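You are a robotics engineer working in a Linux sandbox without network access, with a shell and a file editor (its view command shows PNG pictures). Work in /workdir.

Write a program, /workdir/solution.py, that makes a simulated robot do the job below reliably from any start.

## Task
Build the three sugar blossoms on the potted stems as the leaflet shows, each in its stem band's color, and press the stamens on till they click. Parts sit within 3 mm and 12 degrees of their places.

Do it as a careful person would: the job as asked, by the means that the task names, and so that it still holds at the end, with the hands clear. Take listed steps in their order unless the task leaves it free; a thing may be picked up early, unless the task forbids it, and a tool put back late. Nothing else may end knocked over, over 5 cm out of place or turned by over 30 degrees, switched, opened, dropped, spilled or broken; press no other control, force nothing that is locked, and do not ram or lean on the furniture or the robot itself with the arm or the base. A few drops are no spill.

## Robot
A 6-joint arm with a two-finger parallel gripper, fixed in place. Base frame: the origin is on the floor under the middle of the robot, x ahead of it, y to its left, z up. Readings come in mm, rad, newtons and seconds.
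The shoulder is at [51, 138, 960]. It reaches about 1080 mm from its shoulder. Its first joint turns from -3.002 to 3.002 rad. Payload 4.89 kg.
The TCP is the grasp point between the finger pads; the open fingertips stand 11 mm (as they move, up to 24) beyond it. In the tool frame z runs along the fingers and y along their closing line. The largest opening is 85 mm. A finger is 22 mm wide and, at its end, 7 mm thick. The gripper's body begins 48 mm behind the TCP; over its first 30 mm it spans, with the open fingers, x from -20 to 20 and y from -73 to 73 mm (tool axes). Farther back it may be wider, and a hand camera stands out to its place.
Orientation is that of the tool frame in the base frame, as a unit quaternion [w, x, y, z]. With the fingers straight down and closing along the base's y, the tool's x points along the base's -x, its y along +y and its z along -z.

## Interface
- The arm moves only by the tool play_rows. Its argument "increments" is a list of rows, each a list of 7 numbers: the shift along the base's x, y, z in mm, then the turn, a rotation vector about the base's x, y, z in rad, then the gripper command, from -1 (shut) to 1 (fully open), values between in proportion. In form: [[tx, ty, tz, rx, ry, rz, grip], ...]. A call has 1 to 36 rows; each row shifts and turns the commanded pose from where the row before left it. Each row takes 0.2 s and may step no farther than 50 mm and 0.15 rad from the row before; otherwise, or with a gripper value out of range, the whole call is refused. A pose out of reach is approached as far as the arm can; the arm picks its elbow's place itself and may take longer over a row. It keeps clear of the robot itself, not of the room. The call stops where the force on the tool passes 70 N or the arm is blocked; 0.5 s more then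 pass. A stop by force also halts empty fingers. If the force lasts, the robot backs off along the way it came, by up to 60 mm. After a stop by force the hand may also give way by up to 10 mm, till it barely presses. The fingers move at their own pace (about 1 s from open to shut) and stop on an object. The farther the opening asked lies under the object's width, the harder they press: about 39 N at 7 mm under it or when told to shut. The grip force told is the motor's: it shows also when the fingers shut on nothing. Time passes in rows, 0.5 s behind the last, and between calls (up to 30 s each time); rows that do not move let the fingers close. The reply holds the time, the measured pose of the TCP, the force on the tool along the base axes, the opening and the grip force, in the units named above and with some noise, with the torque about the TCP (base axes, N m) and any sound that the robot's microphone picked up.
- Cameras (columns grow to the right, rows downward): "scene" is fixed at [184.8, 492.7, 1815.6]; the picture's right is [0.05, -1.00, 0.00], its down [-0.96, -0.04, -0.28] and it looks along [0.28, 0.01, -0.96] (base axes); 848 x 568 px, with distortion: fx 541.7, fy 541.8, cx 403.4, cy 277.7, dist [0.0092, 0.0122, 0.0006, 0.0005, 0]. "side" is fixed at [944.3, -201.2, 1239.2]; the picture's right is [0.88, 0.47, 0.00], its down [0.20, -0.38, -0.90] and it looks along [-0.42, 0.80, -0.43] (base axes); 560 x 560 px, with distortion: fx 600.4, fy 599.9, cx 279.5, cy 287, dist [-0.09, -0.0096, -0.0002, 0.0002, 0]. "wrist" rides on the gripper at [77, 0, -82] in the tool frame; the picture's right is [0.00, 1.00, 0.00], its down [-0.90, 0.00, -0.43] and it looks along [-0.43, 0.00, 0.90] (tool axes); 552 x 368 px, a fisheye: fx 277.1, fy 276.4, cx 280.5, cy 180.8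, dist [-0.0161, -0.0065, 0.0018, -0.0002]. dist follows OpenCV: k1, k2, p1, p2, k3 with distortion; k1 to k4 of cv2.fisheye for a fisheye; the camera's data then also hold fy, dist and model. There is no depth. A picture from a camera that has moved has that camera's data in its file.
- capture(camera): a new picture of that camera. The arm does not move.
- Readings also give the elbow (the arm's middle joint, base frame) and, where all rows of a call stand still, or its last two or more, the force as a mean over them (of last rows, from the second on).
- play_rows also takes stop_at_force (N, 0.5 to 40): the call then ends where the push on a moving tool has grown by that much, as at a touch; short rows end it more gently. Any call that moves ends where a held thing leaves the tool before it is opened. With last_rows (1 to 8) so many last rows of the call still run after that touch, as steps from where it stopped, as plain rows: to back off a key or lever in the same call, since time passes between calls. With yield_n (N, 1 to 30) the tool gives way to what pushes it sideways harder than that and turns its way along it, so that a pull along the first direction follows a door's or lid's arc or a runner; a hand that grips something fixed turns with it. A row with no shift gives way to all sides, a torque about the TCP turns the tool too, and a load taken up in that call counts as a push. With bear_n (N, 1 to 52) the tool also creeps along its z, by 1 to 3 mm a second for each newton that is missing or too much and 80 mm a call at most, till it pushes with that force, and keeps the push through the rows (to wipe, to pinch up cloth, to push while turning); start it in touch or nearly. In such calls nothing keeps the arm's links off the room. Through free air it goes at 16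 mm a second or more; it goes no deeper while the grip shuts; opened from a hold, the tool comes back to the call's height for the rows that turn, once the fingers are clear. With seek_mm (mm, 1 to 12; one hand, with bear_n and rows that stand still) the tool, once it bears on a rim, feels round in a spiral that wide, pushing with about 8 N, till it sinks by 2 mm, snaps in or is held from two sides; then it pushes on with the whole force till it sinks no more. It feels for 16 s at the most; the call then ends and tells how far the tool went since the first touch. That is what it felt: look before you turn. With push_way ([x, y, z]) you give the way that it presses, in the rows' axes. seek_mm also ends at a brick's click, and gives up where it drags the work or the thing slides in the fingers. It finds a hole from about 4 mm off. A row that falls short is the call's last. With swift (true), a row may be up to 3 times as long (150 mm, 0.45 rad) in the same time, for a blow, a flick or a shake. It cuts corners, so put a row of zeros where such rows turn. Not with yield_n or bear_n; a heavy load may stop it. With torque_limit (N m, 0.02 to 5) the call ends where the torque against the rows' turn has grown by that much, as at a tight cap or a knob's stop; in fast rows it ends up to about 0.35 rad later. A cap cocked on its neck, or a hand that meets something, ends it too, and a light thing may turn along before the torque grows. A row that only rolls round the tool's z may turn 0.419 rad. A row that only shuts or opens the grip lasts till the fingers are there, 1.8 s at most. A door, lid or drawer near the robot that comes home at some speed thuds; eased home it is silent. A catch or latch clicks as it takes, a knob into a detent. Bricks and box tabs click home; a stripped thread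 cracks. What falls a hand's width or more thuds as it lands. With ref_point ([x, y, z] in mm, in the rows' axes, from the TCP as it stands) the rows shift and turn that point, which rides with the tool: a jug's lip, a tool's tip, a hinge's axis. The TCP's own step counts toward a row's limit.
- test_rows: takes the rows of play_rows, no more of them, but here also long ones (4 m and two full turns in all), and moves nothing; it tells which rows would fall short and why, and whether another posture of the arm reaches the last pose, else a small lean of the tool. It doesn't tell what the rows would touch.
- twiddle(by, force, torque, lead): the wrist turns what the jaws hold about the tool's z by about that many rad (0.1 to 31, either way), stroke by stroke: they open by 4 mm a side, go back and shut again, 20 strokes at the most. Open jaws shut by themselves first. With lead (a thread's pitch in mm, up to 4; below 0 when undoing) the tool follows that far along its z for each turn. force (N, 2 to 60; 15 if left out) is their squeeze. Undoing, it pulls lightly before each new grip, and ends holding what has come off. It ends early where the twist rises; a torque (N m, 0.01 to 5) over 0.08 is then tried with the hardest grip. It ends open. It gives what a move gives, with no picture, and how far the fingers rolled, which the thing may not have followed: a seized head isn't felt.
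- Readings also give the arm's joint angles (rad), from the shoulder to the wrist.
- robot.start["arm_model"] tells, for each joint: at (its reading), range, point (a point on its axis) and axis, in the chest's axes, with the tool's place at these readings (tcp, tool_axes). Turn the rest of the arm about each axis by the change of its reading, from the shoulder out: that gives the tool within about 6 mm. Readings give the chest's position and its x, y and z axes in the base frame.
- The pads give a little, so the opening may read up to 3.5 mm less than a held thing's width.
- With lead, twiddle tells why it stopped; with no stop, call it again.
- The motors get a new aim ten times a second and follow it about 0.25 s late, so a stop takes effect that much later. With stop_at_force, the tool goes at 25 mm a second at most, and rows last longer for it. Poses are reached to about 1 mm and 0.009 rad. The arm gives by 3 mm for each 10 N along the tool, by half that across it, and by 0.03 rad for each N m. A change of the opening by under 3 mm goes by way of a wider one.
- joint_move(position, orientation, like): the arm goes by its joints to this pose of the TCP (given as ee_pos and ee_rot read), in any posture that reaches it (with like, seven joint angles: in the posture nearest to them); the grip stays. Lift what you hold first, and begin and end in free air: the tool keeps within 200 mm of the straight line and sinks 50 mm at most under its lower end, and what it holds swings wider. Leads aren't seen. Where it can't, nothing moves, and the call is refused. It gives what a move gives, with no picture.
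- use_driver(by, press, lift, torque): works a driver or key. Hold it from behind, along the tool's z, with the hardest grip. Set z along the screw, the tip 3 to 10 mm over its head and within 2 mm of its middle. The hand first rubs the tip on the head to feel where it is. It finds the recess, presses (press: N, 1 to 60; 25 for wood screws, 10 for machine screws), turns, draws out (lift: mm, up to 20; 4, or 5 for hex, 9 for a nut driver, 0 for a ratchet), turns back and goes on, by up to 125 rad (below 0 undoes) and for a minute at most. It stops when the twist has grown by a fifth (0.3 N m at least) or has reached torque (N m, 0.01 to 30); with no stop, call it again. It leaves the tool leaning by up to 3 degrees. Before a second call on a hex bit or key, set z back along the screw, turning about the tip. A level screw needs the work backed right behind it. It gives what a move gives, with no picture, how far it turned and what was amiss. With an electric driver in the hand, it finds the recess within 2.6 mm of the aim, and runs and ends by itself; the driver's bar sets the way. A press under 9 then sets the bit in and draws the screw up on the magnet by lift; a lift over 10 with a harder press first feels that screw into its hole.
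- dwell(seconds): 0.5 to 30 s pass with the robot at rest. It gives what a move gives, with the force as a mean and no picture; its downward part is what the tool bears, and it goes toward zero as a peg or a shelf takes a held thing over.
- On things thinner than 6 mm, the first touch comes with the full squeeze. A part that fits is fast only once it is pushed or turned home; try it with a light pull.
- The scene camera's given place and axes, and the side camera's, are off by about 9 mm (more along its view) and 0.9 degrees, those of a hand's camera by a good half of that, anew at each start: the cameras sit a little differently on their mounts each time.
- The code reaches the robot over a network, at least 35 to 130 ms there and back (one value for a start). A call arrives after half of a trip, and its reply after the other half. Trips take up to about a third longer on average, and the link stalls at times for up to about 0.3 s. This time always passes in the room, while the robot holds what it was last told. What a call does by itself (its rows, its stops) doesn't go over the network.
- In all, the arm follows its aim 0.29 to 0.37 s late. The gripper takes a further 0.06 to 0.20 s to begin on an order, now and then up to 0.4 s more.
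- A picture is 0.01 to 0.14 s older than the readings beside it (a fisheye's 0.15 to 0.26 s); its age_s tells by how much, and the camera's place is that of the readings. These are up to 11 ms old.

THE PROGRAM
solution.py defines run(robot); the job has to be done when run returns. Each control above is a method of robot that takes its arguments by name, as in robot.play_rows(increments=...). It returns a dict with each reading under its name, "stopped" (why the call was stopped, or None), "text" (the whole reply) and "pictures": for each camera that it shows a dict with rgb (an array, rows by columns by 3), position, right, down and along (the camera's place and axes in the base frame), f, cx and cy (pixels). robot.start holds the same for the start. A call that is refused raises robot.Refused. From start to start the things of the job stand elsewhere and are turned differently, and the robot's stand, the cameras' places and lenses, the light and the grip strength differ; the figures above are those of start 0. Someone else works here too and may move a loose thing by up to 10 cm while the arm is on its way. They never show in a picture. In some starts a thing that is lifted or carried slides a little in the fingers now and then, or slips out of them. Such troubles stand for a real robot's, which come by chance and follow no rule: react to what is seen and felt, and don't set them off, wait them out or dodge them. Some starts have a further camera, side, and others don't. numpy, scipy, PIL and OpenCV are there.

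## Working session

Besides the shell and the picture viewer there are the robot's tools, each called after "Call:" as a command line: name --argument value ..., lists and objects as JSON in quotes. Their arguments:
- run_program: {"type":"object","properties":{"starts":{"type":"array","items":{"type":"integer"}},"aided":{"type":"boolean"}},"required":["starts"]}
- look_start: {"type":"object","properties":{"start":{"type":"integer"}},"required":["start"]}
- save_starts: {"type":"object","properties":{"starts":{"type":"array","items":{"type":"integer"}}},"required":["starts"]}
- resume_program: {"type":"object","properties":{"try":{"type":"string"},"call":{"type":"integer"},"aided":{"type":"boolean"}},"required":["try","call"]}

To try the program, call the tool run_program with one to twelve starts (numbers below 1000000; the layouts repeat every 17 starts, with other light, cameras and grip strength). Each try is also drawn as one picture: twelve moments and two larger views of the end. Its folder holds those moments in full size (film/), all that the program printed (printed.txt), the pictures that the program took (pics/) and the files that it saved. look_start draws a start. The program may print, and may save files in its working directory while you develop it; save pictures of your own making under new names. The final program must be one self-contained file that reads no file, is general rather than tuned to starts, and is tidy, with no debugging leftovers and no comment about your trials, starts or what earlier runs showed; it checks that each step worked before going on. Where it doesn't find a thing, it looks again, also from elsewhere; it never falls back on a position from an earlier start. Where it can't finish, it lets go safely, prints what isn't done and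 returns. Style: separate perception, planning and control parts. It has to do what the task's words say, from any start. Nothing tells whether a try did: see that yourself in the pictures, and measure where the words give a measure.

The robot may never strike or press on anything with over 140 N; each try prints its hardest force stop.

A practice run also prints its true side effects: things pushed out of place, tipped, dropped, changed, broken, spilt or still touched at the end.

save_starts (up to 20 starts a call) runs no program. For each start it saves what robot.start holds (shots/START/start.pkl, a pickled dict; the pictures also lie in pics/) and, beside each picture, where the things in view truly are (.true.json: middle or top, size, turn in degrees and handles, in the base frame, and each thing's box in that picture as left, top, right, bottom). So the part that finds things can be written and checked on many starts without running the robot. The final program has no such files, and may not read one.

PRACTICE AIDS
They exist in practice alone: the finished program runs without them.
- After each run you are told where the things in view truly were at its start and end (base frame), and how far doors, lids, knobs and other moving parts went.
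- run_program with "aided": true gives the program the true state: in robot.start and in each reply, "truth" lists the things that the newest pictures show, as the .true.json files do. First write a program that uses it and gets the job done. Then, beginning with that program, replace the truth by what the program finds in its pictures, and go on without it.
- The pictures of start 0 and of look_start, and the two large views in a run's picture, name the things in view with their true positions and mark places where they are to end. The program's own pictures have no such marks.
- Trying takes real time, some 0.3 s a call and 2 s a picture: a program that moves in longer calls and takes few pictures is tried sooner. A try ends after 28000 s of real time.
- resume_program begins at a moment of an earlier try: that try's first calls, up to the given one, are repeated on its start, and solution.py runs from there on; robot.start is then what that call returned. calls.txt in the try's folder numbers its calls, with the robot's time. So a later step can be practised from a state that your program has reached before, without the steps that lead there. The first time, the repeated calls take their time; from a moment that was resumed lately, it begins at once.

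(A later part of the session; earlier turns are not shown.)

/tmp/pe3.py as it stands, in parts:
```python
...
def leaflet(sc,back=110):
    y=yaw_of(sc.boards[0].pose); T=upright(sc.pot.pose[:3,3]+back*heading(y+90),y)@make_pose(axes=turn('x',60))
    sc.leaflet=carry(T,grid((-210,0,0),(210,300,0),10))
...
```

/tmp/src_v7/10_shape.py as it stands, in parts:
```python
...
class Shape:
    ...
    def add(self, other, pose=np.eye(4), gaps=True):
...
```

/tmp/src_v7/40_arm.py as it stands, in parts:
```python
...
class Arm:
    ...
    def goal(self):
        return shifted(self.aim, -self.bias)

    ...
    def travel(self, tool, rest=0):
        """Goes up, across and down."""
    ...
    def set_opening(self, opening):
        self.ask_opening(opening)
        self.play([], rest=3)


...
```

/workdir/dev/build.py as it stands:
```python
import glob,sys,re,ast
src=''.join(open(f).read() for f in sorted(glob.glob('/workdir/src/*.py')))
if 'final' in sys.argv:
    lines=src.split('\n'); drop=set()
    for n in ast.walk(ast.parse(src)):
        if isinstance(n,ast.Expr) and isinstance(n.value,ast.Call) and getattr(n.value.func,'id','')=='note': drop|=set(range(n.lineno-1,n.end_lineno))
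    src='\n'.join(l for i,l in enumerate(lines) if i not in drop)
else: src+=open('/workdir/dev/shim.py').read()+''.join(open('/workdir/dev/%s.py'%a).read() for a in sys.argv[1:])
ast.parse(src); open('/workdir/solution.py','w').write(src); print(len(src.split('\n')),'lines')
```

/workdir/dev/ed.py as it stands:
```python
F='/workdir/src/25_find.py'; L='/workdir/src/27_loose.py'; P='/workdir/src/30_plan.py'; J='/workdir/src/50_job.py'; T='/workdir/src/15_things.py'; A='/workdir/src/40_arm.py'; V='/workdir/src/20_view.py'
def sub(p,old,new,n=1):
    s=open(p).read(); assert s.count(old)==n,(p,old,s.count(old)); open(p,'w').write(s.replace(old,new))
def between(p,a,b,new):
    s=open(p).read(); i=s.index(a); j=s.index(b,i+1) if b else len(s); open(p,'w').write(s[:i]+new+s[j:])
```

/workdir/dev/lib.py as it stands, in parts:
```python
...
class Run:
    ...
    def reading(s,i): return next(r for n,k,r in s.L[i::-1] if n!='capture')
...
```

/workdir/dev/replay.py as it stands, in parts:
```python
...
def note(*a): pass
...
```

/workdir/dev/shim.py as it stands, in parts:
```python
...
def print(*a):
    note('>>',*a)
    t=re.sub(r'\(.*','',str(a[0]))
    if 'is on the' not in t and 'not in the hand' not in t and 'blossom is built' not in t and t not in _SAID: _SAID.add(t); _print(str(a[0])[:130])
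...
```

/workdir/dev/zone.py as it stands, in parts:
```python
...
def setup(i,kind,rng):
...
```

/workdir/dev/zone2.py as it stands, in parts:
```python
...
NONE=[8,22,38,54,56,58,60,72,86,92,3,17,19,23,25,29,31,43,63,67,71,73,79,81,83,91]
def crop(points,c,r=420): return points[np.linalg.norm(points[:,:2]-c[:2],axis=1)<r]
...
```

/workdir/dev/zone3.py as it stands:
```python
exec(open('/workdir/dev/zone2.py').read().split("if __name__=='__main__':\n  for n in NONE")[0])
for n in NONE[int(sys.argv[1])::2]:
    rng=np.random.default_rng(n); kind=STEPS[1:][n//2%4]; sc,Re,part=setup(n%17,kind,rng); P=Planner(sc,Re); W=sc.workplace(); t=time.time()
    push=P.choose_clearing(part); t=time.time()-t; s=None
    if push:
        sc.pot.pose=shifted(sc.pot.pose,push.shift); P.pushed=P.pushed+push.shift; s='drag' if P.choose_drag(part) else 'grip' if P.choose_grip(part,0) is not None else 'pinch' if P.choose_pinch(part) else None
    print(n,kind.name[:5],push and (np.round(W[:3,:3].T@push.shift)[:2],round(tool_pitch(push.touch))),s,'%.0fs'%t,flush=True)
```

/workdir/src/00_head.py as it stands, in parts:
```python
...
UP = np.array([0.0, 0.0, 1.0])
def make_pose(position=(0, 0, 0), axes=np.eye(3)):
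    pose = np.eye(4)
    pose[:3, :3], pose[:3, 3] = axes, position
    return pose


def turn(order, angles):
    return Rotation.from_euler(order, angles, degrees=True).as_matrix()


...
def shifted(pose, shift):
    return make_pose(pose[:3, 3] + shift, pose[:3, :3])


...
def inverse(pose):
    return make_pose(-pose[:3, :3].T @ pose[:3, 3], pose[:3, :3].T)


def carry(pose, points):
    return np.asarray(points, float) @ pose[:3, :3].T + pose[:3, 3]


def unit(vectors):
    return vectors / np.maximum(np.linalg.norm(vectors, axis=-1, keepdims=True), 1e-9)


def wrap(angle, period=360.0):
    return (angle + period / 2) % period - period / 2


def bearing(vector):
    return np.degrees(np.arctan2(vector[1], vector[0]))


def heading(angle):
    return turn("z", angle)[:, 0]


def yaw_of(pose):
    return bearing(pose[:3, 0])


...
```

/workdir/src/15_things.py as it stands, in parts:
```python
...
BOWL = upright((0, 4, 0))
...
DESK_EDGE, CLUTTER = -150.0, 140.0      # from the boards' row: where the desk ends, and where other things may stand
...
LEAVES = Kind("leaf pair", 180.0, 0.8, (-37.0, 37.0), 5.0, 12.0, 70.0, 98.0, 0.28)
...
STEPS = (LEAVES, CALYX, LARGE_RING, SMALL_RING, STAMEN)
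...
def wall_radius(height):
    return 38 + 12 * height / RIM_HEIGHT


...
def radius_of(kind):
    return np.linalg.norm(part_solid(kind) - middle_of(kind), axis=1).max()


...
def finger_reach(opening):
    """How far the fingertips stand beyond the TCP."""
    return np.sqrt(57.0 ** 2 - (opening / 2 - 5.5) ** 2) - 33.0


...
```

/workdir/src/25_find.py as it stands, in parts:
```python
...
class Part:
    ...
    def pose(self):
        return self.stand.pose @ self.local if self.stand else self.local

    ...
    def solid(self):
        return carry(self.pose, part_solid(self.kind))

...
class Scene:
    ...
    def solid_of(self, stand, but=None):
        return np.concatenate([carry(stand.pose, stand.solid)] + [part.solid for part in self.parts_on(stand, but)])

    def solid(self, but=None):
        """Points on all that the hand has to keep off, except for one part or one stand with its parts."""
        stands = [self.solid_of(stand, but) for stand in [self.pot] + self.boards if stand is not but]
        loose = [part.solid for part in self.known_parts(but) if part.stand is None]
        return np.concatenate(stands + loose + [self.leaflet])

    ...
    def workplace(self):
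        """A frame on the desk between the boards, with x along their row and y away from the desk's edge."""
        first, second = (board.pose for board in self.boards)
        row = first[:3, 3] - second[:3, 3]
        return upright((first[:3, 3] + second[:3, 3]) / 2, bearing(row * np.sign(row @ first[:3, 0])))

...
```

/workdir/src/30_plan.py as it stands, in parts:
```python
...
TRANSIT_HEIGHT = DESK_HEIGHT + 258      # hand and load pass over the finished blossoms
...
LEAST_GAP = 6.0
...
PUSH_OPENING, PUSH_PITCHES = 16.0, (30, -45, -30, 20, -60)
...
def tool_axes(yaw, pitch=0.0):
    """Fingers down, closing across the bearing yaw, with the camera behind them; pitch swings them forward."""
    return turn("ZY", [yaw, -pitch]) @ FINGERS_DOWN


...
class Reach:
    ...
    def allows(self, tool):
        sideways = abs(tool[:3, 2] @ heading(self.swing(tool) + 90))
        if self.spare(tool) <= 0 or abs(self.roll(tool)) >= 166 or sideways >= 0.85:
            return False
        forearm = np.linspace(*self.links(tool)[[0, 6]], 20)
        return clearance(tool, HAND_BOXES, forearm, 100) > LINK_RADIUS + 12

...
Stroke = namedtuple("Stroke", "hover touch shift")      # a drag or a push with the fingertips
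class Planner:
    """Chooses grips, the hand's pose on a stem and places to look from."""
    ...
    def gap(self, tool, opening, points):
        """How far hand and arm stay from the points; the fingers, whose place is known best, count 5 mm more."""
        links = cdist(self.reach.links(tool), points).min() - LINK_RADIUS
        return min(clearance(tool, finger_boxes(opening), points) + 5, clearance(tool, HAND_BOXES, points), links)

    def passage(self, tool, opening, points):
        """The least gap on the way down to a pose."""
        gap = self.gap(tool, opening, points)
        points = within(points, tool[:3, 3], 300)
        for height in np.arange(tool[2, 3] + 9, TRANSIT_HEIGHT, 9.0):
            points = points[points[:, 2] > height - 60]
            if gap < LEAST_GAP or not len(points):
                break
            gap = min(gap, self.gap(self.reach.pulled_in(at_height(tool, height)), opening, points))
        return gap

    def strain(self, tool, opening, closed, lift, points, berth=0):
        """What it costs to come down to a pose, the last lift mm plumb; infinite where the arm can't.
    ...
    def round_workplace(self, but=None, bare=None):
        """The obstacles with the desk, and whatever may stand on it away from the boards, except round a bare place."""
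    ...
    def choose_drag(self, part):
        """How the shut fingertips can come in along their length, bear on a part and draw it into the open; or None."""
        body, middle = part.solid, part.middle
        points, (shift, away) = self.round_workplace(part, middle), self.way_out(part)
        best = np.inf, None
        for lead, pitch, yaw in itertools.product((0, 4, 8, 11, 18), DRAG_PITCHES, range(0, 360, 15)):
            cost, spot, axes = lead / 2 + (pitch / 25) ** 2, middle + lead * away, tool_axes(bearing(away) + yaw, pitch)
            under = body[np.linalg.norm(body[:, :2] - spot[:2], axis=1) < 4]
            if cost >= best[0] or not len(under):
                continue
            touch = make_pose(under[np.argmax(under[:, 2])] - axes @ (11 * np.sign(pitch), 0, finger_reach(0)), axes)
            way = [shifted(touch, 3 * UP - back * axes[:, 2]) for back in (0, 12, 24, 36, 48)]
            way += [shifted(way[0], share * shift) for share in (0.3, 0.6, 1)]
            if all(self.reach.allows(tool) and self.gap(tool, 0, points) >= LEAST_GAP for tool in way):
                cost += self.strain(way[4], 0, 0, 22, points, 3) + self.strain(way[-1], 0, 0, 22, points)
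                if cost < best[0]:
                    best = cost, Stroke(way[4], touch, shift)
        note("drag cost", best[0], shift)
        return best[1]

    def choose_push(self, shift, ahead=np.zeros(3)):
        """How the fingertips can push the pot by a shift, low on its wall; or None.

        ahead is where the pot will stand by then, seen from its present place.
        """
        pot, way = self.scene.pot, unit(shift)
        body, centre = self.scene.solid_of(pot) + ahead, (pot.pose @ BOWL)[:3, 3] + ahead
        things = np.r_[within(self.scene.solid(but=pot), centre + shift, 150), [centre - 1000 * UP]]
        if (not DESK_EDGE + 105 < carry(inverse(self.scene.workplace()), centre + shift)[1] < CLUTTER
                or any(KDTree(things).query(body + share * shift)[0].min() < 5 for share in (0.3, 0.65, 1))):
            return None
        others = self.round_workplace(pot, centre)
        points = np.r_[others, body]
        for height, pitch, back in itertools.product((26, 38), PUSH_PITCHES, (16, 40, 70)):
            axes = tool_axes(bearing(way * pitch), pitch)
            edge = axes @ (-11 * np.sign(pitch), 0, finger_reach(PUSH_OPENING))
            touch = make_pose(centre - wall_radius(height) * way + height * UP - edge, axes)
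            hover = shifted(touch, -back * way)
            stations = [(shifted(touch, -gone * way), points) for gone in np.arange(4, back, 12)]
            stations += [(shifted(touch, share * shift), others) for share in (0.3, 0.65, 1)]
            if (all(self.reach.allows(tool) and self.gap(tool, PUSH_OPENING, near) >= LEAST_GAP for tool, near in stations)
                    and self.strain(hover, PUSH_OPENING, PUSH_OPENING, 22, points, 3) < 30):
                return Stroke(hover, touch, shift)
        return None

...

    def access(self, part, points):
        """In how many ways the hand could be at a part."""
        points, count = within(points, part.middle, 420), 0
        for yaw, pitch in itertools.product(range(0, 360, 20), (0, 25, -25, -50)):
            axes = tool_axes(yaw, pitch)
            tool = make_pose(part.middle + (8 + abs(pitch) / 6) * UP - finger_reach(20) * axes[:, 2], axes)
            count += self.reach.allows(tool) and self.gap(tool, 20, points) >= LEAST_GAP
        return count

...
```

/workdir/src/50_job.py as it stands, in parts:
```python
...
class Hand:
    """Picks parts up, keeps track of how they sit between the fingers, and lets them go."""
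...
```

Call:
run_program --starts '[221,222,223,224]' --aided true

```text
start 221: the program ran to its end; ended at 330 s after 160 calls; force stops 0; side effects: none; picture: runs/026_start221/film.png
truly, at the start (base frame, mm): potted stems middle [557.0, 562.0, 851.0], turned -114.0 degrees; leaf pair middle [684.0, 427.0, 778.0], turned -41.0 degrees; calyx middle [613.0, 379.0, 781.0], turned -41.0 degrees; large petal ring middle [321.0, 802.0, 782.0], turned -44.0 degrees; small petal ring middle [327.0, 678.0, 782.0], turned -44.0 degrees; leaf pair middle [753.0, 369.0, 778.0], turned -41.0 degrees; calyx middle [648.0, 350.0, 781.0], turned -41.0 degrees; large petal ring middle [386.0, 740.0, 782.0], turned -44.0 degrees; small petal ring middle [197.0, 802.0, 782.0], turned -44.0 degrees; leaf pair middle [821.0, 310.0, 778.0], turned -41.0 degrees; calyx middle [682.0, 321.0, 781.0], turned -41.0 degrees; large petal ring middle [256.0, 864.0, 782.0], turned -44.0 degrees; small petal ring middle [262.0, 740.0, 782.0], turned -44.0 degrees; stamen middle [715.0, 290.0, 784.0], turned 139.0 degrees; stamen middle [749.0, 261.0, 784.0], turned 139.0 degrees; stamen middle [783.0, 232.0, 784.0], turned 139.0 degrees
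truly, at the end (base frame, mm): potted stems middle [571.0, 595.0, 851.0], turned -110.0 degrees; leaf pair middle [541.0, 526.0, 898.0], turned 69.0 degrees; calyx middle [613.0, 379.0, 781.0], turned -41.0 degrees; large petal ring middle [321.0, 802.0, 782.0], turned -44.0 degrees; small petal ring middle [327.0, 678.0, 782.0], turned -44.0 degrees; leaf pair middle [592.0, 668.0, 888.0], turned 71.0 degrees; calyx middle [648.0, 350.0, 781.0], turned -41.0 degrees; large petal ring middle [386.0, 740.0, 782.0], turned -44.0 degrees; small petal ring middle [197.0, 802.0, 782.0], turned -44.0 degrees; leaf pair middle [821.0, 310.0, 778.0], turned -41.0 degrees; calyx middle [682.0, 321.0, 781.0], turned -41.0 degrees; large petal ring middle [256.0, 864.0, 782.0], turned -44.0 degrees; small petal ring middle [262.0, 740.0, 782.0], turned -44.0 degrees; stamen middle [715.0, 290.0, 784.0], turned 139.0 degrees; stamen middle [749.0, 261.0, 784.0], turned 139.0 degrees; stamen middle [783.0, 232.0, 784.0], turned 139.0 degrees
Not done on the purple stem: calyx, large ring, small ring, stamen.
Not done on the pink stem: leaf pair, calyx, large ring, small ring, stamen.
Not done on the white stem: calyx, large ring, small ring, stamen.
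real 286 s, cpu 14 s, 48 pictures

start 222: the program ran to its end; ended at 219 s after 112 calls; force stops 0; side effects: none; picture: runs/026_start222/film.png
truly, at the start (base frame, mm): potted stems middle [480.0, 554.0, 851.0], turned 34.0 degrees; leaf pair middle [651.0, 367.0, 778.0], turned -55.0 degrees; calyx middle [570.0, 338.0, 781.0], turned -55.0 degrees; large petal ring middle [283.0, 701.0, 782.0], turned -47.0 degrees; small petal ring middle [281.0, 577.0, 782.0], turned -47.0 degrees; leaf pair middle [702.0, 293.0, 778.0], turned -55.0 degrees; calyx middle [596.0, 301.0, 781.0], turned -55.0 degrees; large petal ring middle [344.0, 635.0, 782.0], turned -47.0 degrees; small petal ring middle [159.0, 710.0, 782.0], turned -47.0 degrees; leaf pair middle [754.0, 219.0, 778.0], turned -55.0 degrees; calyx middle [622.0, 264.0, 781.0], turned -55.0 degrees; large petal ring middle [222.0, 768.0, 782.0], turned -47.0 degrees; small petal ring middle [220.0, 643.0, 782.0], turned -47.0 degrees; stamen middle [646.0, 226.0, 784.0], turned 125.0 degrees; stamen middle [672.0, 189.0, 784.0], turned 125.0 degrees; stamen middle [698.0, 153.0, 784.0], turned 125.0 degrees
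truly, at the end (base frame, mm): potted stems middle [509.0, 573.0, 851.0], turned 34.0 degrees; leaf pair middle [574.0, 612.0, 898.0], turned 33.0 degrees; calyx middle [570.0, 338.0, 781.0], turned -55.0 degrees; large petal ring middle [283.0, 701.0, 782.0], turned -47.0 degrees; small petal ring middle [281.0, 577.0, 782.0], turned -47.0 degrees; leaf pair middle [448.0, 528.0, 888.0], turned 34.0 degrees; calyx middle [596.0, 301.0, 781.0], turned -55.0 degrees; large petal ring middle [344.0, 635.0, 782.0], turned -47.0 degrees; small petal ring middle [159.0, 710.0, 782.0], turned -47.0 degrees; leaf pair middle [754.0, 219.0, 778.0], turned -55.0 degrees; calyx middle [622.0, 264.0, 781.0], turned -55.0 degrees; large petal ring middle [222.0, 768.0, 782.0], turned -47.0 degrees; small petal ring middle [220.0, 643.0, 782.0], turned -47.0 degrees; stamen middle [646.0, 226.0, 784.0], turned 125.0 degrees; stamen middle [672.0, 189.0, 784.0], turned 125.0 degrees; stamen middle [698.0, 153.0, 784.0], turned 125.0 degrees
Not done on the purple stem: calyx, large ring, small ring, stamen.
Not done on the pink stem: leaf pair, calyx, large ring, small ring, stamen.
Not done on the white stem: calyx, large ring, small ring, stamen.
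real 198 s, cpu 11 s, 36 pictures

start 223: the program ran to its end; ended at 152 s after 86 calls; force stops 0; side effects: none; picture: runs/026_start223/film.png
truly, at the start (base frame, mm): potted stems middle [533.0, 680.0, 851.0], turned 130.0 degrees; leaf pair middle [587.0, 475.0, 778.0], turned -34.0 degrees; calyx middle [522.0, 419.0, 781.0], turned -34.0 degrees; large petal ring middle [290.0, 815.0, 782.0], turned -41.0 degrees; small petal ring middle [300.0, 691.0, 782.0], turned -41.0 degrees; leaf pair middle [661.0, 425.0, 778.0], turned -34.0 degrees; calyx middle [559.0, 394.0, 781.0], turned -34.0 degrees; large petal ring middle [357.0, 755.0, 782.0], turned -41.0 degrees; small petal ring middle [165.0, 810.0, 782.0], turned -41.0 degrees; leaf pair middle [736.0, 376.0, 778.0], turned -34.0 degrees; calyx middle [597.0, 369.0, 781.0], turned -34.0 degrees; large petal ring middle [222.0, 874.0, 782.0], turned -41.0 degrees; small petal ring middle [233.0, 751.0, 782.0], turned -41.0 degrees; stamen middle [634.0, 343.0, 784.0], turned 146.0 degrees; stamen middle [671.0, 318.0, 784.0], turned 146.0 degrees; stamen middle [708.0, 293.0, 784.0], turned 146.0 degrees
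truly, at the end (base frame, mm): potted stems middle [533.0, 680.0, 851.0], turned 129.0 degrees; leaf pair middle [488.0, 741.0, 898.0], turned 129.0 degrees; calyx middle [522.0, 419.0, 781.0], turned -34.0 degrees; large petal ring middle [290.0, 815.0, 782.0], turned -41.0 degrees; small petal ring middle [300.0, 691.0, 782.0], turned -41.0 degrees; leaf pair middle [585.0, 624.0, 888.0], turned 130.0 degrees; calyx middle [559.0, 394.0, 781.0], turned -34.0 degrees; large petal ring middle [357.0, 755.0, 782.0], turned -41.0 degrees; small petal ring middle [165.0, 810.0, 782.0], turned -41.0 degrees; leaf pair middle [736.0, 376.0, 778.0], turned -34.0 degrees; calyx middle [597.0, 369.0, 781.0], turned -34.0 degrees; large petal ring middle [222.0, 874.0, 782.0], turned -41.0 degrees; small petal ring middle [233.0, 751.0, 782.0], turned -41.0 degrees; stamen middle [634.0, 343.0, 784.0], turned 146.0 degrees; stamen middle [671.0, 318.0, 784.0], turned 146.0 degrees; stamen middle [708.0, 293.0, 784.0], turned 146.0 degrees
Not done on the purple stem: calyx, large ring, small ring, stamen.
Not done on the pink stem: leaf pair, calyx, large ring, small ring, stamen.
Not done on the white stem: calyx, large ring, small ring, stamen.
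real 148 s, cpu 9 s, 28 pictures

start 224: the program ran to its end; ended at 181 s after 98 calls; force stops 0; side effects: none; picture: runs/026_start224/film.png
truly, at the start (base frame, mm): potted stems middle [518.0, 578.0, 851.0], turned 18.0 degrees; leaf pair middle [626.0, 449.0, 778.0], turned -50.0 degrees; calyx middle [548.0, 413.0, 781.0], turned -50.0 degrees; large petal ring middle [271.0, 831.0, 782.0], turned -52.0 degrees; small petal ring middle [258.0, 707.0, 782.0], turned -52.0 degrees; leaf pair middle [683.0, 380.0, 778.0], turned -50.0 degrees; calyx middle [577.0, 379.0, 781.0], turned -50.0 degrees; large petal ring middle [326.0, 760.0, 782.0], turned -52.0 degrees; small petal ring middle [148.0, 849.0, 782.0], turned -52.0 degrees; leaf pair middle [741.0, 310.0, 778.0], turned -50.0 degrees; calyx middle [605.0, 344.0, 781.0], turned -50.0 degrees; large petal ring middle [215.0, 902.0, 782.0], turned -52.0 degrees; small petal ring middle [203.0, 778.0, 782.0], turned -52.0 degrees; stamen middle [633.0, 309.0, 784.0], turned 130.0 degrees; stamen middle [662.0, 274.0, 784.0], turned 130.0 degrees; stamen middle [691.0, 239.0, 784.0], turned 130.0 degrees
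truly, at the end (base frame, mm): potted stems middle [535.0, 608.0, 851.0], turned 19.0 degrees; leaf pair middle [608.0, 629.0, 898.0], turned 19.0 degrees; calyx middle [548.0, 413.0, 781.0], turned -50.0 degrees; large petal ring middle [271.0, 831.0, 782.0], turned -52.0 degrees; small petal ring middle [258.0, 707.0, 782.0], turned -52.0 degrees; leaf pair middle [464.0, 579.0, 888.0], turned 19.0 degrees; calyx middle [577.0, 379.0, 781.0], turned -50.0 degrees; large petal ring middle [326.0, 760.0, 782.0], turned -52.0 degrees; small petal ring middle [148.0, 849.0, 782.0], turned -52.0 degrees; leaf pair middle [741.0, 310.0, 778.0], turned -50.0 degrees; calyx middle [605.0, 344.0, 781.0], turned -50.0 degrees; large petal ring middle [215.0, 902.0, 782.0], turned -52.0 degrees; small petal ring middle [203.0, 778.0, 782.0], turned -52.0 degrees; stamen middle [633.0, 309.0, 784.0], turned 130.0 degrees; stamen middle [662.0, 274.0, 784.0], turned 130.0 degrees; stamen middle [691.0, 239.0, 784.0], turned 130.0 degrees
Not done on the purple stem: calyx, large ring, small ring, stamen.
Not done on the pink stem: leaf pair, calyx, large ring, small ring, stamen.
Not done on the white stem: calyx, large ring, small ring, stamen.
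real 166 s, cpu 10 s, 32 pictures
```

```bash
cd /workdir; for r in runs/026_*; do echo $r; grep -E "push|PUSHED|>>|!!" $r/notes.txt | cut -c1-220; done
```

```text
runs/026_start221
55 t90 >> The green leaf pair is on the purple stem.
89 t138 >> The green leaf pair is on the white stem.
89 t138 push [36.  0.  0.] yaw 0.00 pitch 30.00 [491.27 562.8  791.43] [475.27 562.8  791.43]
93 t157 pushing [35.71 -0.78 -0.67] [-4.65  0.59  1.51] None
103 t173 PUSHED [36.  0.  0.] [35.31  0.68  0.04] 1.90 [35.31  0.68  0.04]
103 t173 push [-70.31  59.94  -0.04] yaw -220.45 pitch 30.00 [639.91 521.88 791.48] [652.08 511.5  791.49]
107 t196 pushing [-69.    58.91   0.68] [ 3.53 -3.53  1.34] None
117 t217 PUSHED [-70.31  59.94  -0.04] [-68.32  58.75   0.01] -1.30 [-33.    59.43   0.04]
117 t217 push [ 49.63 -37.34  -0.04] yaw -36.96 pitch 30.00 [471.21 660.94 791.5 ] [458.42 670.56 791.51]
121 t238 pushing [ 49.41 -36.04  -0.04] [-4.44  1.73  0.78] None
131 t255 PUSHED [ 49.63 -37.34  -0.04] [ 49.65 -34.91   0.03] 1.54 [16.65 24.52  0.07]
131 t255 push [-16.65  11.48  -0.07] yaw -214.58 pitch 20.00 [624.65 551.38 807.15] [637.82 542.3  807.2 ]
135 t274 pushing [-15.13  10.94   0.89] [ 4.34 -2.51  1.34] None
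145 t293 PUSHED [-16.65  11.48  -0.07] [-14.59   9.89   0.03] 0.05 [ 2.06 34.41  0.09]
145 t293 push [15.94 -3.24 -0.09] yaw -11.48 pitch 30.00 [494.68 610.15 791.77] [479.   613.33 791.86]
149 t312 pushing [13.13 -1.73  0.37] [-5.91  0.38  1.6 ] None
159 t327 PUSHED [15.94 -3.24 -0.09] [13.14 -1.06 -0.02] 0.80 [15.21 33.36  0.08]
160 t330 >> Not done on the purple stem: calyx, large ring, small ring, stamen.
160 t330 >> Not done on the pink stem: leaf pair, calyx, large ring, small ring, stamen.
160 t330 >> Not done on the white stem: calyx, large ring, small ring, stamen.
runs/026_start222
52 t88 >> The green leaf pair is on the purple stem.
82 t132 >> The green leaf pair is on the white stem.
82 t132 push [18.   31.18  0.  ] yaw -120.00 pitch -60.00 [445.12 492.19 790.68] [410.12 431.57 790.68]
87 t159 pushing [17.29 29.95  0.53] [-1.76 -3.51  1.17] None
97 t182 PUSHED [18.   31.18  0.  ] [17.11 29.55 -0.04] 0.74 [17.11 29.55 -0.04]
97 t182 push [ 14.07 -11.55   0.04] yaw -39.39 pitch 20.00 [448.69 623.8  806.82] [436.33 633.95 806.78]
101 t201 pushing [ 12.91 -11.16   0.89] [-4.4   2.83  1.2 ] None
111 t217 PUSHED [ 14.07 -11.55   0.04] [ 12.07 -10.32   0.09] -0.72 [29.17 19.24  0.04]
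112 t219 >> Not done on the purple stem: calyx, large ring, small ring, stamen.
112 t219 >> Not done on the pink stem: leaf pair, calyx, large ring, small ring, stamen.
112 t219 >> Not done on the white stem: calyx, large ring, small ring, stamen.
runs/026_start223
53 t97 >> The green leaf pair is on the purple stem.
85 t150 >> The green leaf pair is on the white stem.
86 t152 >> Not done on the purple stem: calyx, large ring, small ring, stamen.
86 t152 >> Not done on the pink stem: leaf pair, calyx, large ring, small ring, stamen.
86 t152 >> Not done on the white stem: calyx, large ring, small ring, stamen.
runs/026_start224
53 t88 >> The green leaf pair is on the purple stem.
82 t129 >> The green leaf pair is on the white stem.
82 t129 push [18.   31.18  0.  ] yaw -120.00 pitch -60.00 [484.28 518.38 778.16] [464.28 483.74 778.16]
87 t156 pushing [17.59 29.52  0.08] [-2.45 -4.03  0.02] None
97 t178 PUSHED [18.   31.18  0.  ] [16.34 29.86  0.01] 0.81 [16.34 29.86  0.01]
98 t181 >> Not done on the purple stem: calyx, large ring, small ring, stamen.
98 t181 >> Not done on the pink stem: leaf pair, calyx, large ring, small ring, stamen.
98 t181 >> Not done on the white stem: calyx, large ring, small ring, stamen.
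```

```bash
cd /workdir; cat > /tmp/e2.py <<'EOF'
exec(open('/workdir/dev/ed.py').read())
between(P,'    def choose_push(self','    def access(self','''    def has_room(self, shift, ahead):
        """Whether the pot can slide by a shift from ahead of its present place, touching nothing on the way."""
        pot = self.scene.pot
        body, things = self.scene.solid_of(pot) + ahead, KDTree(self.scene.solid(but=pot))
        depth = carry(inverse(self.scene.workplace()), (pot.pose @ BOWL)[:3, 3] + ahead + shift)[1]
        gaps = (things.query(body + share * shift, distance_upper_bound=20)[0].min() for share in (0, 0.3, 0.65, 1))
        least = min(next(gaps) - 0.5, 5)
        return DESK_EDGE + 105 < depth < CLUTTER and all(gap >= least for gap in gaps)

    def choose_push(self, shift, ahead=np.zeros(3)):
        """How the fingertips can push the pot by a shift, low on its wall; or None.

        ahead is where the pot will stand by then, seen from its present place.
        """
        if not self.has_room(shift, ahead):
            return None
        pot, way = self.scene.pot, unit(shift)
        centre = (pot.pose @ BOWL)[:3, 3] + ahead
        others = self.round_workplace(pot, centre)
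        points = np.r_[others, self.scene.solid_of(pot) + ahead]
        for height, pitch, back in itertools.product((26, 38), PUSH_PITCHES, (16, 40, 70)):
            axes = tool_axes(bearing(way * pitch), pitch)
            edge = axes @ (-11 * np.sign(pitch), 0, finger_reach(PUSH_OPENING))
            touch = make_pose(centre - wall_radius(height) * way + height * UP - edge, axes)
            hover = shifted(touch, -back * way)
            if (self.is_free([shifted(touch, -gone * way) for gone in np.arange(4, back, 12)], PUSH_OPENING, points)
                    and self.is_free([shifted(touch, share * shift) for share in (0.3, 0.65, 1)], PUSH_OPENING, others)
                    and self.strain(hover, PUSH_OPENING, PUSH_OPENING, 22, points, 3) < 30):
                return Stroke(hover, touch, shift)
        return None

    def choose_return(self, ahead=np.zeros(3)):
        """The push that brings the pot back to its place, or as near as there is room for; or None."""
        off = self.pushed + ahead
        shifts = (turn("z", angle) @ -off * np.cos(np.radians(angle)) for angle in (0, 12, -12, 24, -24))
        return next(filter(None, (self.choose_push(shift, ahead) for shift in shifts)), None)

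''')
sub(P,'''    def passage(self, tool, opening, points):''','''    def is_free(self, tools, opening, points):
        return all(self.reach.allows(tool) and self.gap(tool, opening, points) >= LEAST_GAP for tool in tools)

    def passage(self, tool, opening, points):''')
sub(P,'''            if all(self.reach.allows(tool) and self.gap(tool, 0, points) >= LEAST_GAP for tool in way):''','''            if self.is_free(way, 0, points):''')
sub(P,'''            count += self.reach.allows(tool) and self.gap(tool, 20, points) >= LEAST_GAP
''','''            count += self.is_free([tool], 20, points)
''')
EOF
python /tmp/e2.py; python dev/build.py; (python dev/zone3.py 0 > /tmp/z0.txt 2>&1 &) ; python dev/zone3.py 1 > /tmp/z1.txt 2>&1; sleep 20; cat /tmp/z0.txt /tmp/z1.txt
```

```text
2354 lines
8 calyx None None 2s
38 stame None None 2s
56 calyx None None 3s
60 small (array([-26.,  25.]), 30) grip 2s
86 stame (array([68., 17.]), 30) drag 4s
3 large (array([-68.,  15.]), 30) drag 3s
19 large None None 1s
25 calyx None None 1s
31 stame (array([-36.,  -2.]), 30) drag 3s
63 stame (array([-31.,  18.]), 30) drag 3s
71 stame (array([70.,  3.]), 30) drag 5s
79 stame (array([-36.,   4.]), -60) pinch 2s
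83 large (array([-33.,  14.]), 30) drag 2s
22 stame None None 2s
54 stame (array([70.,  3.]), 30) drag 5s
58 large None None 2s
72 calyx (array([-35.,   7.]), -45) drag 4s
92 small (array([-70.,  -5.]), 30) drag 3s
17 calyx (array([-68., -18.]), 30) None 4s
23 stame (array([-67.,  20.]), 30) drag 4s
29 small None None 1s
43 large (array([-35.,   9.]), 30) drag 3s
67 large (array([-36.,   3.]), -45) drag 3s
73 calyx (array([11., 34.]), 30) drag 2s
81 calyx (array([24., 27.]), 30) drag 2s
91 large (array([-68., -16.]), 30) drag 2s
```

```bash
cd /workdir; cat > dev/zone4.py <<'EOF'
exec(open('/workdir/dev/zone2.py').read().split("if __name__=='__main__':\n  for n in NONE")[0])
for n in [8,38,56,19,25,22,58,29,17]:
    rng=np.random.default_rng(n); kind=STEPS[1:][n//2%4]; sc,Re,part=setup(n%17,kind,rng); P=Planner(sc,Re); W=sc.workplace()
    others,body=P.round_workplace(sc.pot,part.middle),sc.solid_of(sc.pot); others=others[KDTree(part.solid).query(others)[0]>0]
    print(n,kind.name,'pot',np.round(carry(inverse(W),sc.pot.pose[:3,3]))[:2],'yaw',round(wrap(yaw_of(sc.pot.pose)-yaw_of(W))),'part rel',np.round(carry(inverse(W),part.middle)-carry(inverse(W),sc.pot.pose[:3,3]))[:2],'dist',round(np.linalg.norm((sc.pot.pose[:3,3]-Re.shoulder)[:2])),'out',round(wrap(bearing(sc.pot.pose[:3,3]-Re.shoulder)-yaw_of(W))),'acc',P.access(part,np.r_[others,body]))
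    for d in (36,70):
        row=[]
        for a in range(0,360,30):
            s=d*heading(a+yaw_of(W)); r=P.has_room(s,np.zeros(3)); p=r and P.choose_push(s)
            row.append('%d:'%a+('x' if not r else '%d%s%s'%(P.access(part,np.r_[others,body+s]),'P' if p else '','R' if p and P.choose_return(s) else '')))
        print('   ',d,' '.join(row))
EOF
python dev/zone4.py
```

```text
8 calyx pot [ 14. 120.] yaw 166 part rel [56. 43.] dist 753 out 91 acc 1
    36 0:x 30:x 60:x 90:x 120:x 150:1 180:1 210:6 240:9 270:17 300:9 330:2
    70 0:x 30:x 60:x 90:x 120:x 150:x 180:11 210:24 240:27 270:24 300:20 330:6
38 stamen pot [-2. 68.] yaw 39 part rel [-64.  55.] dist 724 out 104 acc 0
    36 0:16 30:7 60:0 90:0 120:x 150:x 180:0P 210:0 240:2 270:6 300:12 330:17
    70 0:27 30:13 60:1 90:x 120:x 150:x 180:x 210:1 240:12 270:21 300:23 330:23
56 calyx pot [ 0. 61.] yaw 152 part rel [73. 81.] dist 897 out 95 acc 1
    36 0:0 30:0P 60:0P 90:1P 120:1P 150:3 180:6 210:6 240:6 270:4 300:4 330:0
    70 0:0 30:x 60:x 90:0P 120:2P 150:7 180:9 210:10 240:8 270:6 300:3 330:2
19 large ring pot [-10. 124.] yaw 176 part rel [79. 24.] dist 828 out 101 acc 0
    36 0:x 30:x 60:x 90:x 120:x 150:4 180:4 210:3 240:2 270:0 300:0 330:x
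    70 0:x 30:x 60:x 90:x 120:x 150:x 180:15 210:18 240:14 270:8 300:8 330:x
25 calyx pot [ 14. 120.] yaw 166 part rel [44. 42.] dist 753 out 91 acc 0
    36 0:x 30:x 60:x 90:x 120:x 150:0 180:0 210:3 240:8 270:12 300:9 330:0
    70 0:x 30:x 60:x 90:x 120:x 150:x 180:6 210:16 240:29 270:23 300:19 330:1
22 stamen pot [ 0. 61.] yaw 152 part rel [-33.  77.] dist 897 out 95 acc 0
    36 0:0 30:0P 60:0P 90:x 120:x 150:0 180:0 210:0 240:0 270:0 300:0 330:0
    70 0:0 30:0P 60:0P 90:x 120:x 150:x 180:1 210:3 240:1 270:0 300:0 330:1
58 large ring pot [23. 58.] yaw 96 part rel [-15.  73.] dist 826 out 106 acc 0
    36 0:1PR 30:x 60:x 90:x 120:x 150:x 180:x 210:0 240:0 270:0 300:0 330:0
    70 0:x 30:x 60:x 90:x 120:x 150:x 180:4P 210:4 240:1 270:0 300:0 330:x
29 small ring pot [ 6. 71.] yaw -120 part rel [ 2. 69.] dist 858 out 86 acc 0
    36 0:0 30:x 60:x 90:x 120:x 150:x 180:0P 210:0 240:0 270:0 300:0 330:0
    70 0:4 30:x 60:x 90:x 120:x 150:x 180:0P 210:0 240:0 270:0 300:0 330:2
17 calyx pot [29. 40.] yaw -69 part rel [-25. 111.] dist 750 out 94 acc 0
    36 0:0PR 30:0PR 60:0P 90:0 120:0P 150:0 180:0PR 210:0 240:0 270:0 300:0 330:0
    70 0:2PR 30:2P 60:1P 90:x 120:x 150:0 180:2PR 210:3 240:4 270:0 300:1 330:3
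```

```bash
cd /workdir; cat > dev/zone5.py <<'EOF'
exec(open('/workdir/dev/zone2.py').read().split("if __name__=='__main__':\n  for n in NONE")[0])
for n in NONE[int(sys.argv[1])::2]:
    rng=np.random.default_rng(n); kind=STEPS[1:][n//2%4]; sc,Re,part=setup(n%17,kind,rng); P=Planner(sc,Re); W=sc.workplace()
    points=crop(P.round_workplace(None,part.middle),sc.pot.pose[:3,3])
    c=carry(sc.pot.pose,BOWL[:3,3]); loc=carry(inverse(sc.pot.pose@BOWL),points); pts=points[~((np.hypot(loc[:,0],loc[:,1])<51)&(loc[:,2]<65.5))]; res={}
    for a,flip,pitch,lean in itertools.product(range(0,360,15),(90,-90),(0,25,-25,-45),(0,12,24)):
        A=a+yaw_of(W)
        ax=Rotation.from_rotvec(np.radians(lean)*heading(A+90)).as_matrix()@tool_axes(A+flip,pitch)
        tool=make_pose(c+47.5*heading(A)+(61+11*abs(np.sin(np.radians(pitch))))*UP-ax[:,2]*24,ax)
        if P.is_free([tool],14,pts) and P.passage(tool,14,pts)>=LEAST_GAP: res.setdefault((pitch,lean),[]).append(a)
    print(n,kind.name[:5],'yaw',round(wrap(yaw_of(sc.pot.pose)-yaw_of(W))),{k:len(v) for k,v in res.items()},sorted(set(sum(res.values(),[]))),flush=True)
EOF
(python dev/zone5.py 0 > /tmp/z0.txt 2>&1 &) ; python dev/zone5.py 1 > /tmp/z1.txt 2>&1; sleep 10; cat /tmp/z0.txt /tmp/z1.txt
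```

```text
8 calyx yaw 166 {} []
38 stame yaw 39 {(-45, 12): 1, (-45, 24): 3} [255, 270, 345]
56 calyx yaw 152 {} []
60 small yaw -103 {} []
86 stame yaw 78 {(-45, 24): 4, (-45, 0): 1, (-45, 12): 2} [30, 45, 300, 315]
3 large yaw 66 {(-45, 0): 3, (-45, 12): 3, (-45, 24): 5} [30, 45, 270, 285, 300]
19 large yaw 176 {} []
25 calyx yaw 166 {} []
31 stame yaw 80 {(-45, 24): 4, (-45, 0): 1, (-45, 12): 2} [30, 45, 300, 315]
63 stame yaw -120 {} []
71 stame yaw 66 {(-45, 12): 2, (-45, 24): 3} [30, 285, 300]
79 stame yaw -50 {(-45, 24): 1} [180]
83 large yaw 71 {(-45, 12): 3, (-45, 24): 4, (-45, 0): 2} [30, 45, 285, 300]
22 stame yaw 152 {} []
54 stame yaw 66 {(-45, 12): 2, (-45, 24): 3} [30, 285, 300]
58 large yaw 96 {(-45, 24): 3, (-45, 0): 2, (-45, 12): 4} [45, 60, 75, 300, 315]
72 calyx yaw 39 {(-45, 0): 2, (-45, 12): 1, (-45, 24): 3} [15, 255, 270, 345]
92 small yaw 96 {(-45, 24): 3, (-45, 12): 2} [45, 60, 315]
17 calyx yaw -69 {(-45, 12): 2, (-45, 24): 2, (-45, 0): 1} [135, 150]
23 stame yaw -78 {(-45, 0): 1, (-45, 12): 1, (-45, 24): 2} [135, 150]
29 small yaw -120 {(-45, 12): 1} [105]
43 large yaw -103 {} []
67 large yaw 116 {(-45, 24): 4, (-45, 12): 3, (-45, 0): 2} [60, 75, 90, 330]
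73 calyx yaw 152 {} []
81 calyx yaw -61 {(-45, 0): 1, (-45, 12): 1, (-45, 24): 1} [150]
91 large yaw -78 {(-45, 0): 1, (-45, 12): 2, (-45, 24): 2} [135, 150]
```

```bash
cd /workdir; cat > dev/x_behind.py <<'EOF'
_BH=dict(rng=None,seen=set(),n=0)
_lift=Hand.lift
def _lift2(self,h):
    _lift(self,h); arm=self.arm; sc=self.scene
    if _BH['rng'] is None: _BH['rng']=np.random.default_rng(int(abs(arm.reading['ee_pos'][0])*10))
    rng=_BH['rng']
    if id(self.part) not in _BH['seen'] and self.part.kind is not LEAVES:
        _BH['seen'].add(id(self.part))
        if rng.random()<0.3 and _BH['n']<3:
            _BH['n']+=1; W=sc.workplace(); c=(sc.pot.pose@BOWL)[:3,3]
            for _ in range(200):
                p=c+rng.uniform(72,100)*heading(yaw_of(W)+rng.uniform(10,170))
                if cdist([p[:2]],sc.solid_of(sc.pot)[:,:2]).min()>radius_of(self.part.kind)+2 and cdist([p[:2]],sc.leaflet[:,:2]).min()>radius_of(self.part.kind): break
            T=arm.goal.copy(); T[:3,3]=(p[0],p[1],TRANSIT_HEIGHT); arm.travel(T,rest=2); self.last_felt=arm.pose[:3,3]
            note('INJECT',self.part,carry(inverse(W),p)-carry(inverse(W),c)); arm.set_opening(arm.opening+10)
Hand.lift=_lift2
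_print0=_print
def print(*a):
    note('>>',*a)
    if 'is on the' not in str(a[0]) and 'not in the hand' not in str(a[0]): _print0(*a)
EOF
python dev/build.py x_behind
```

```text
2374 lines
```

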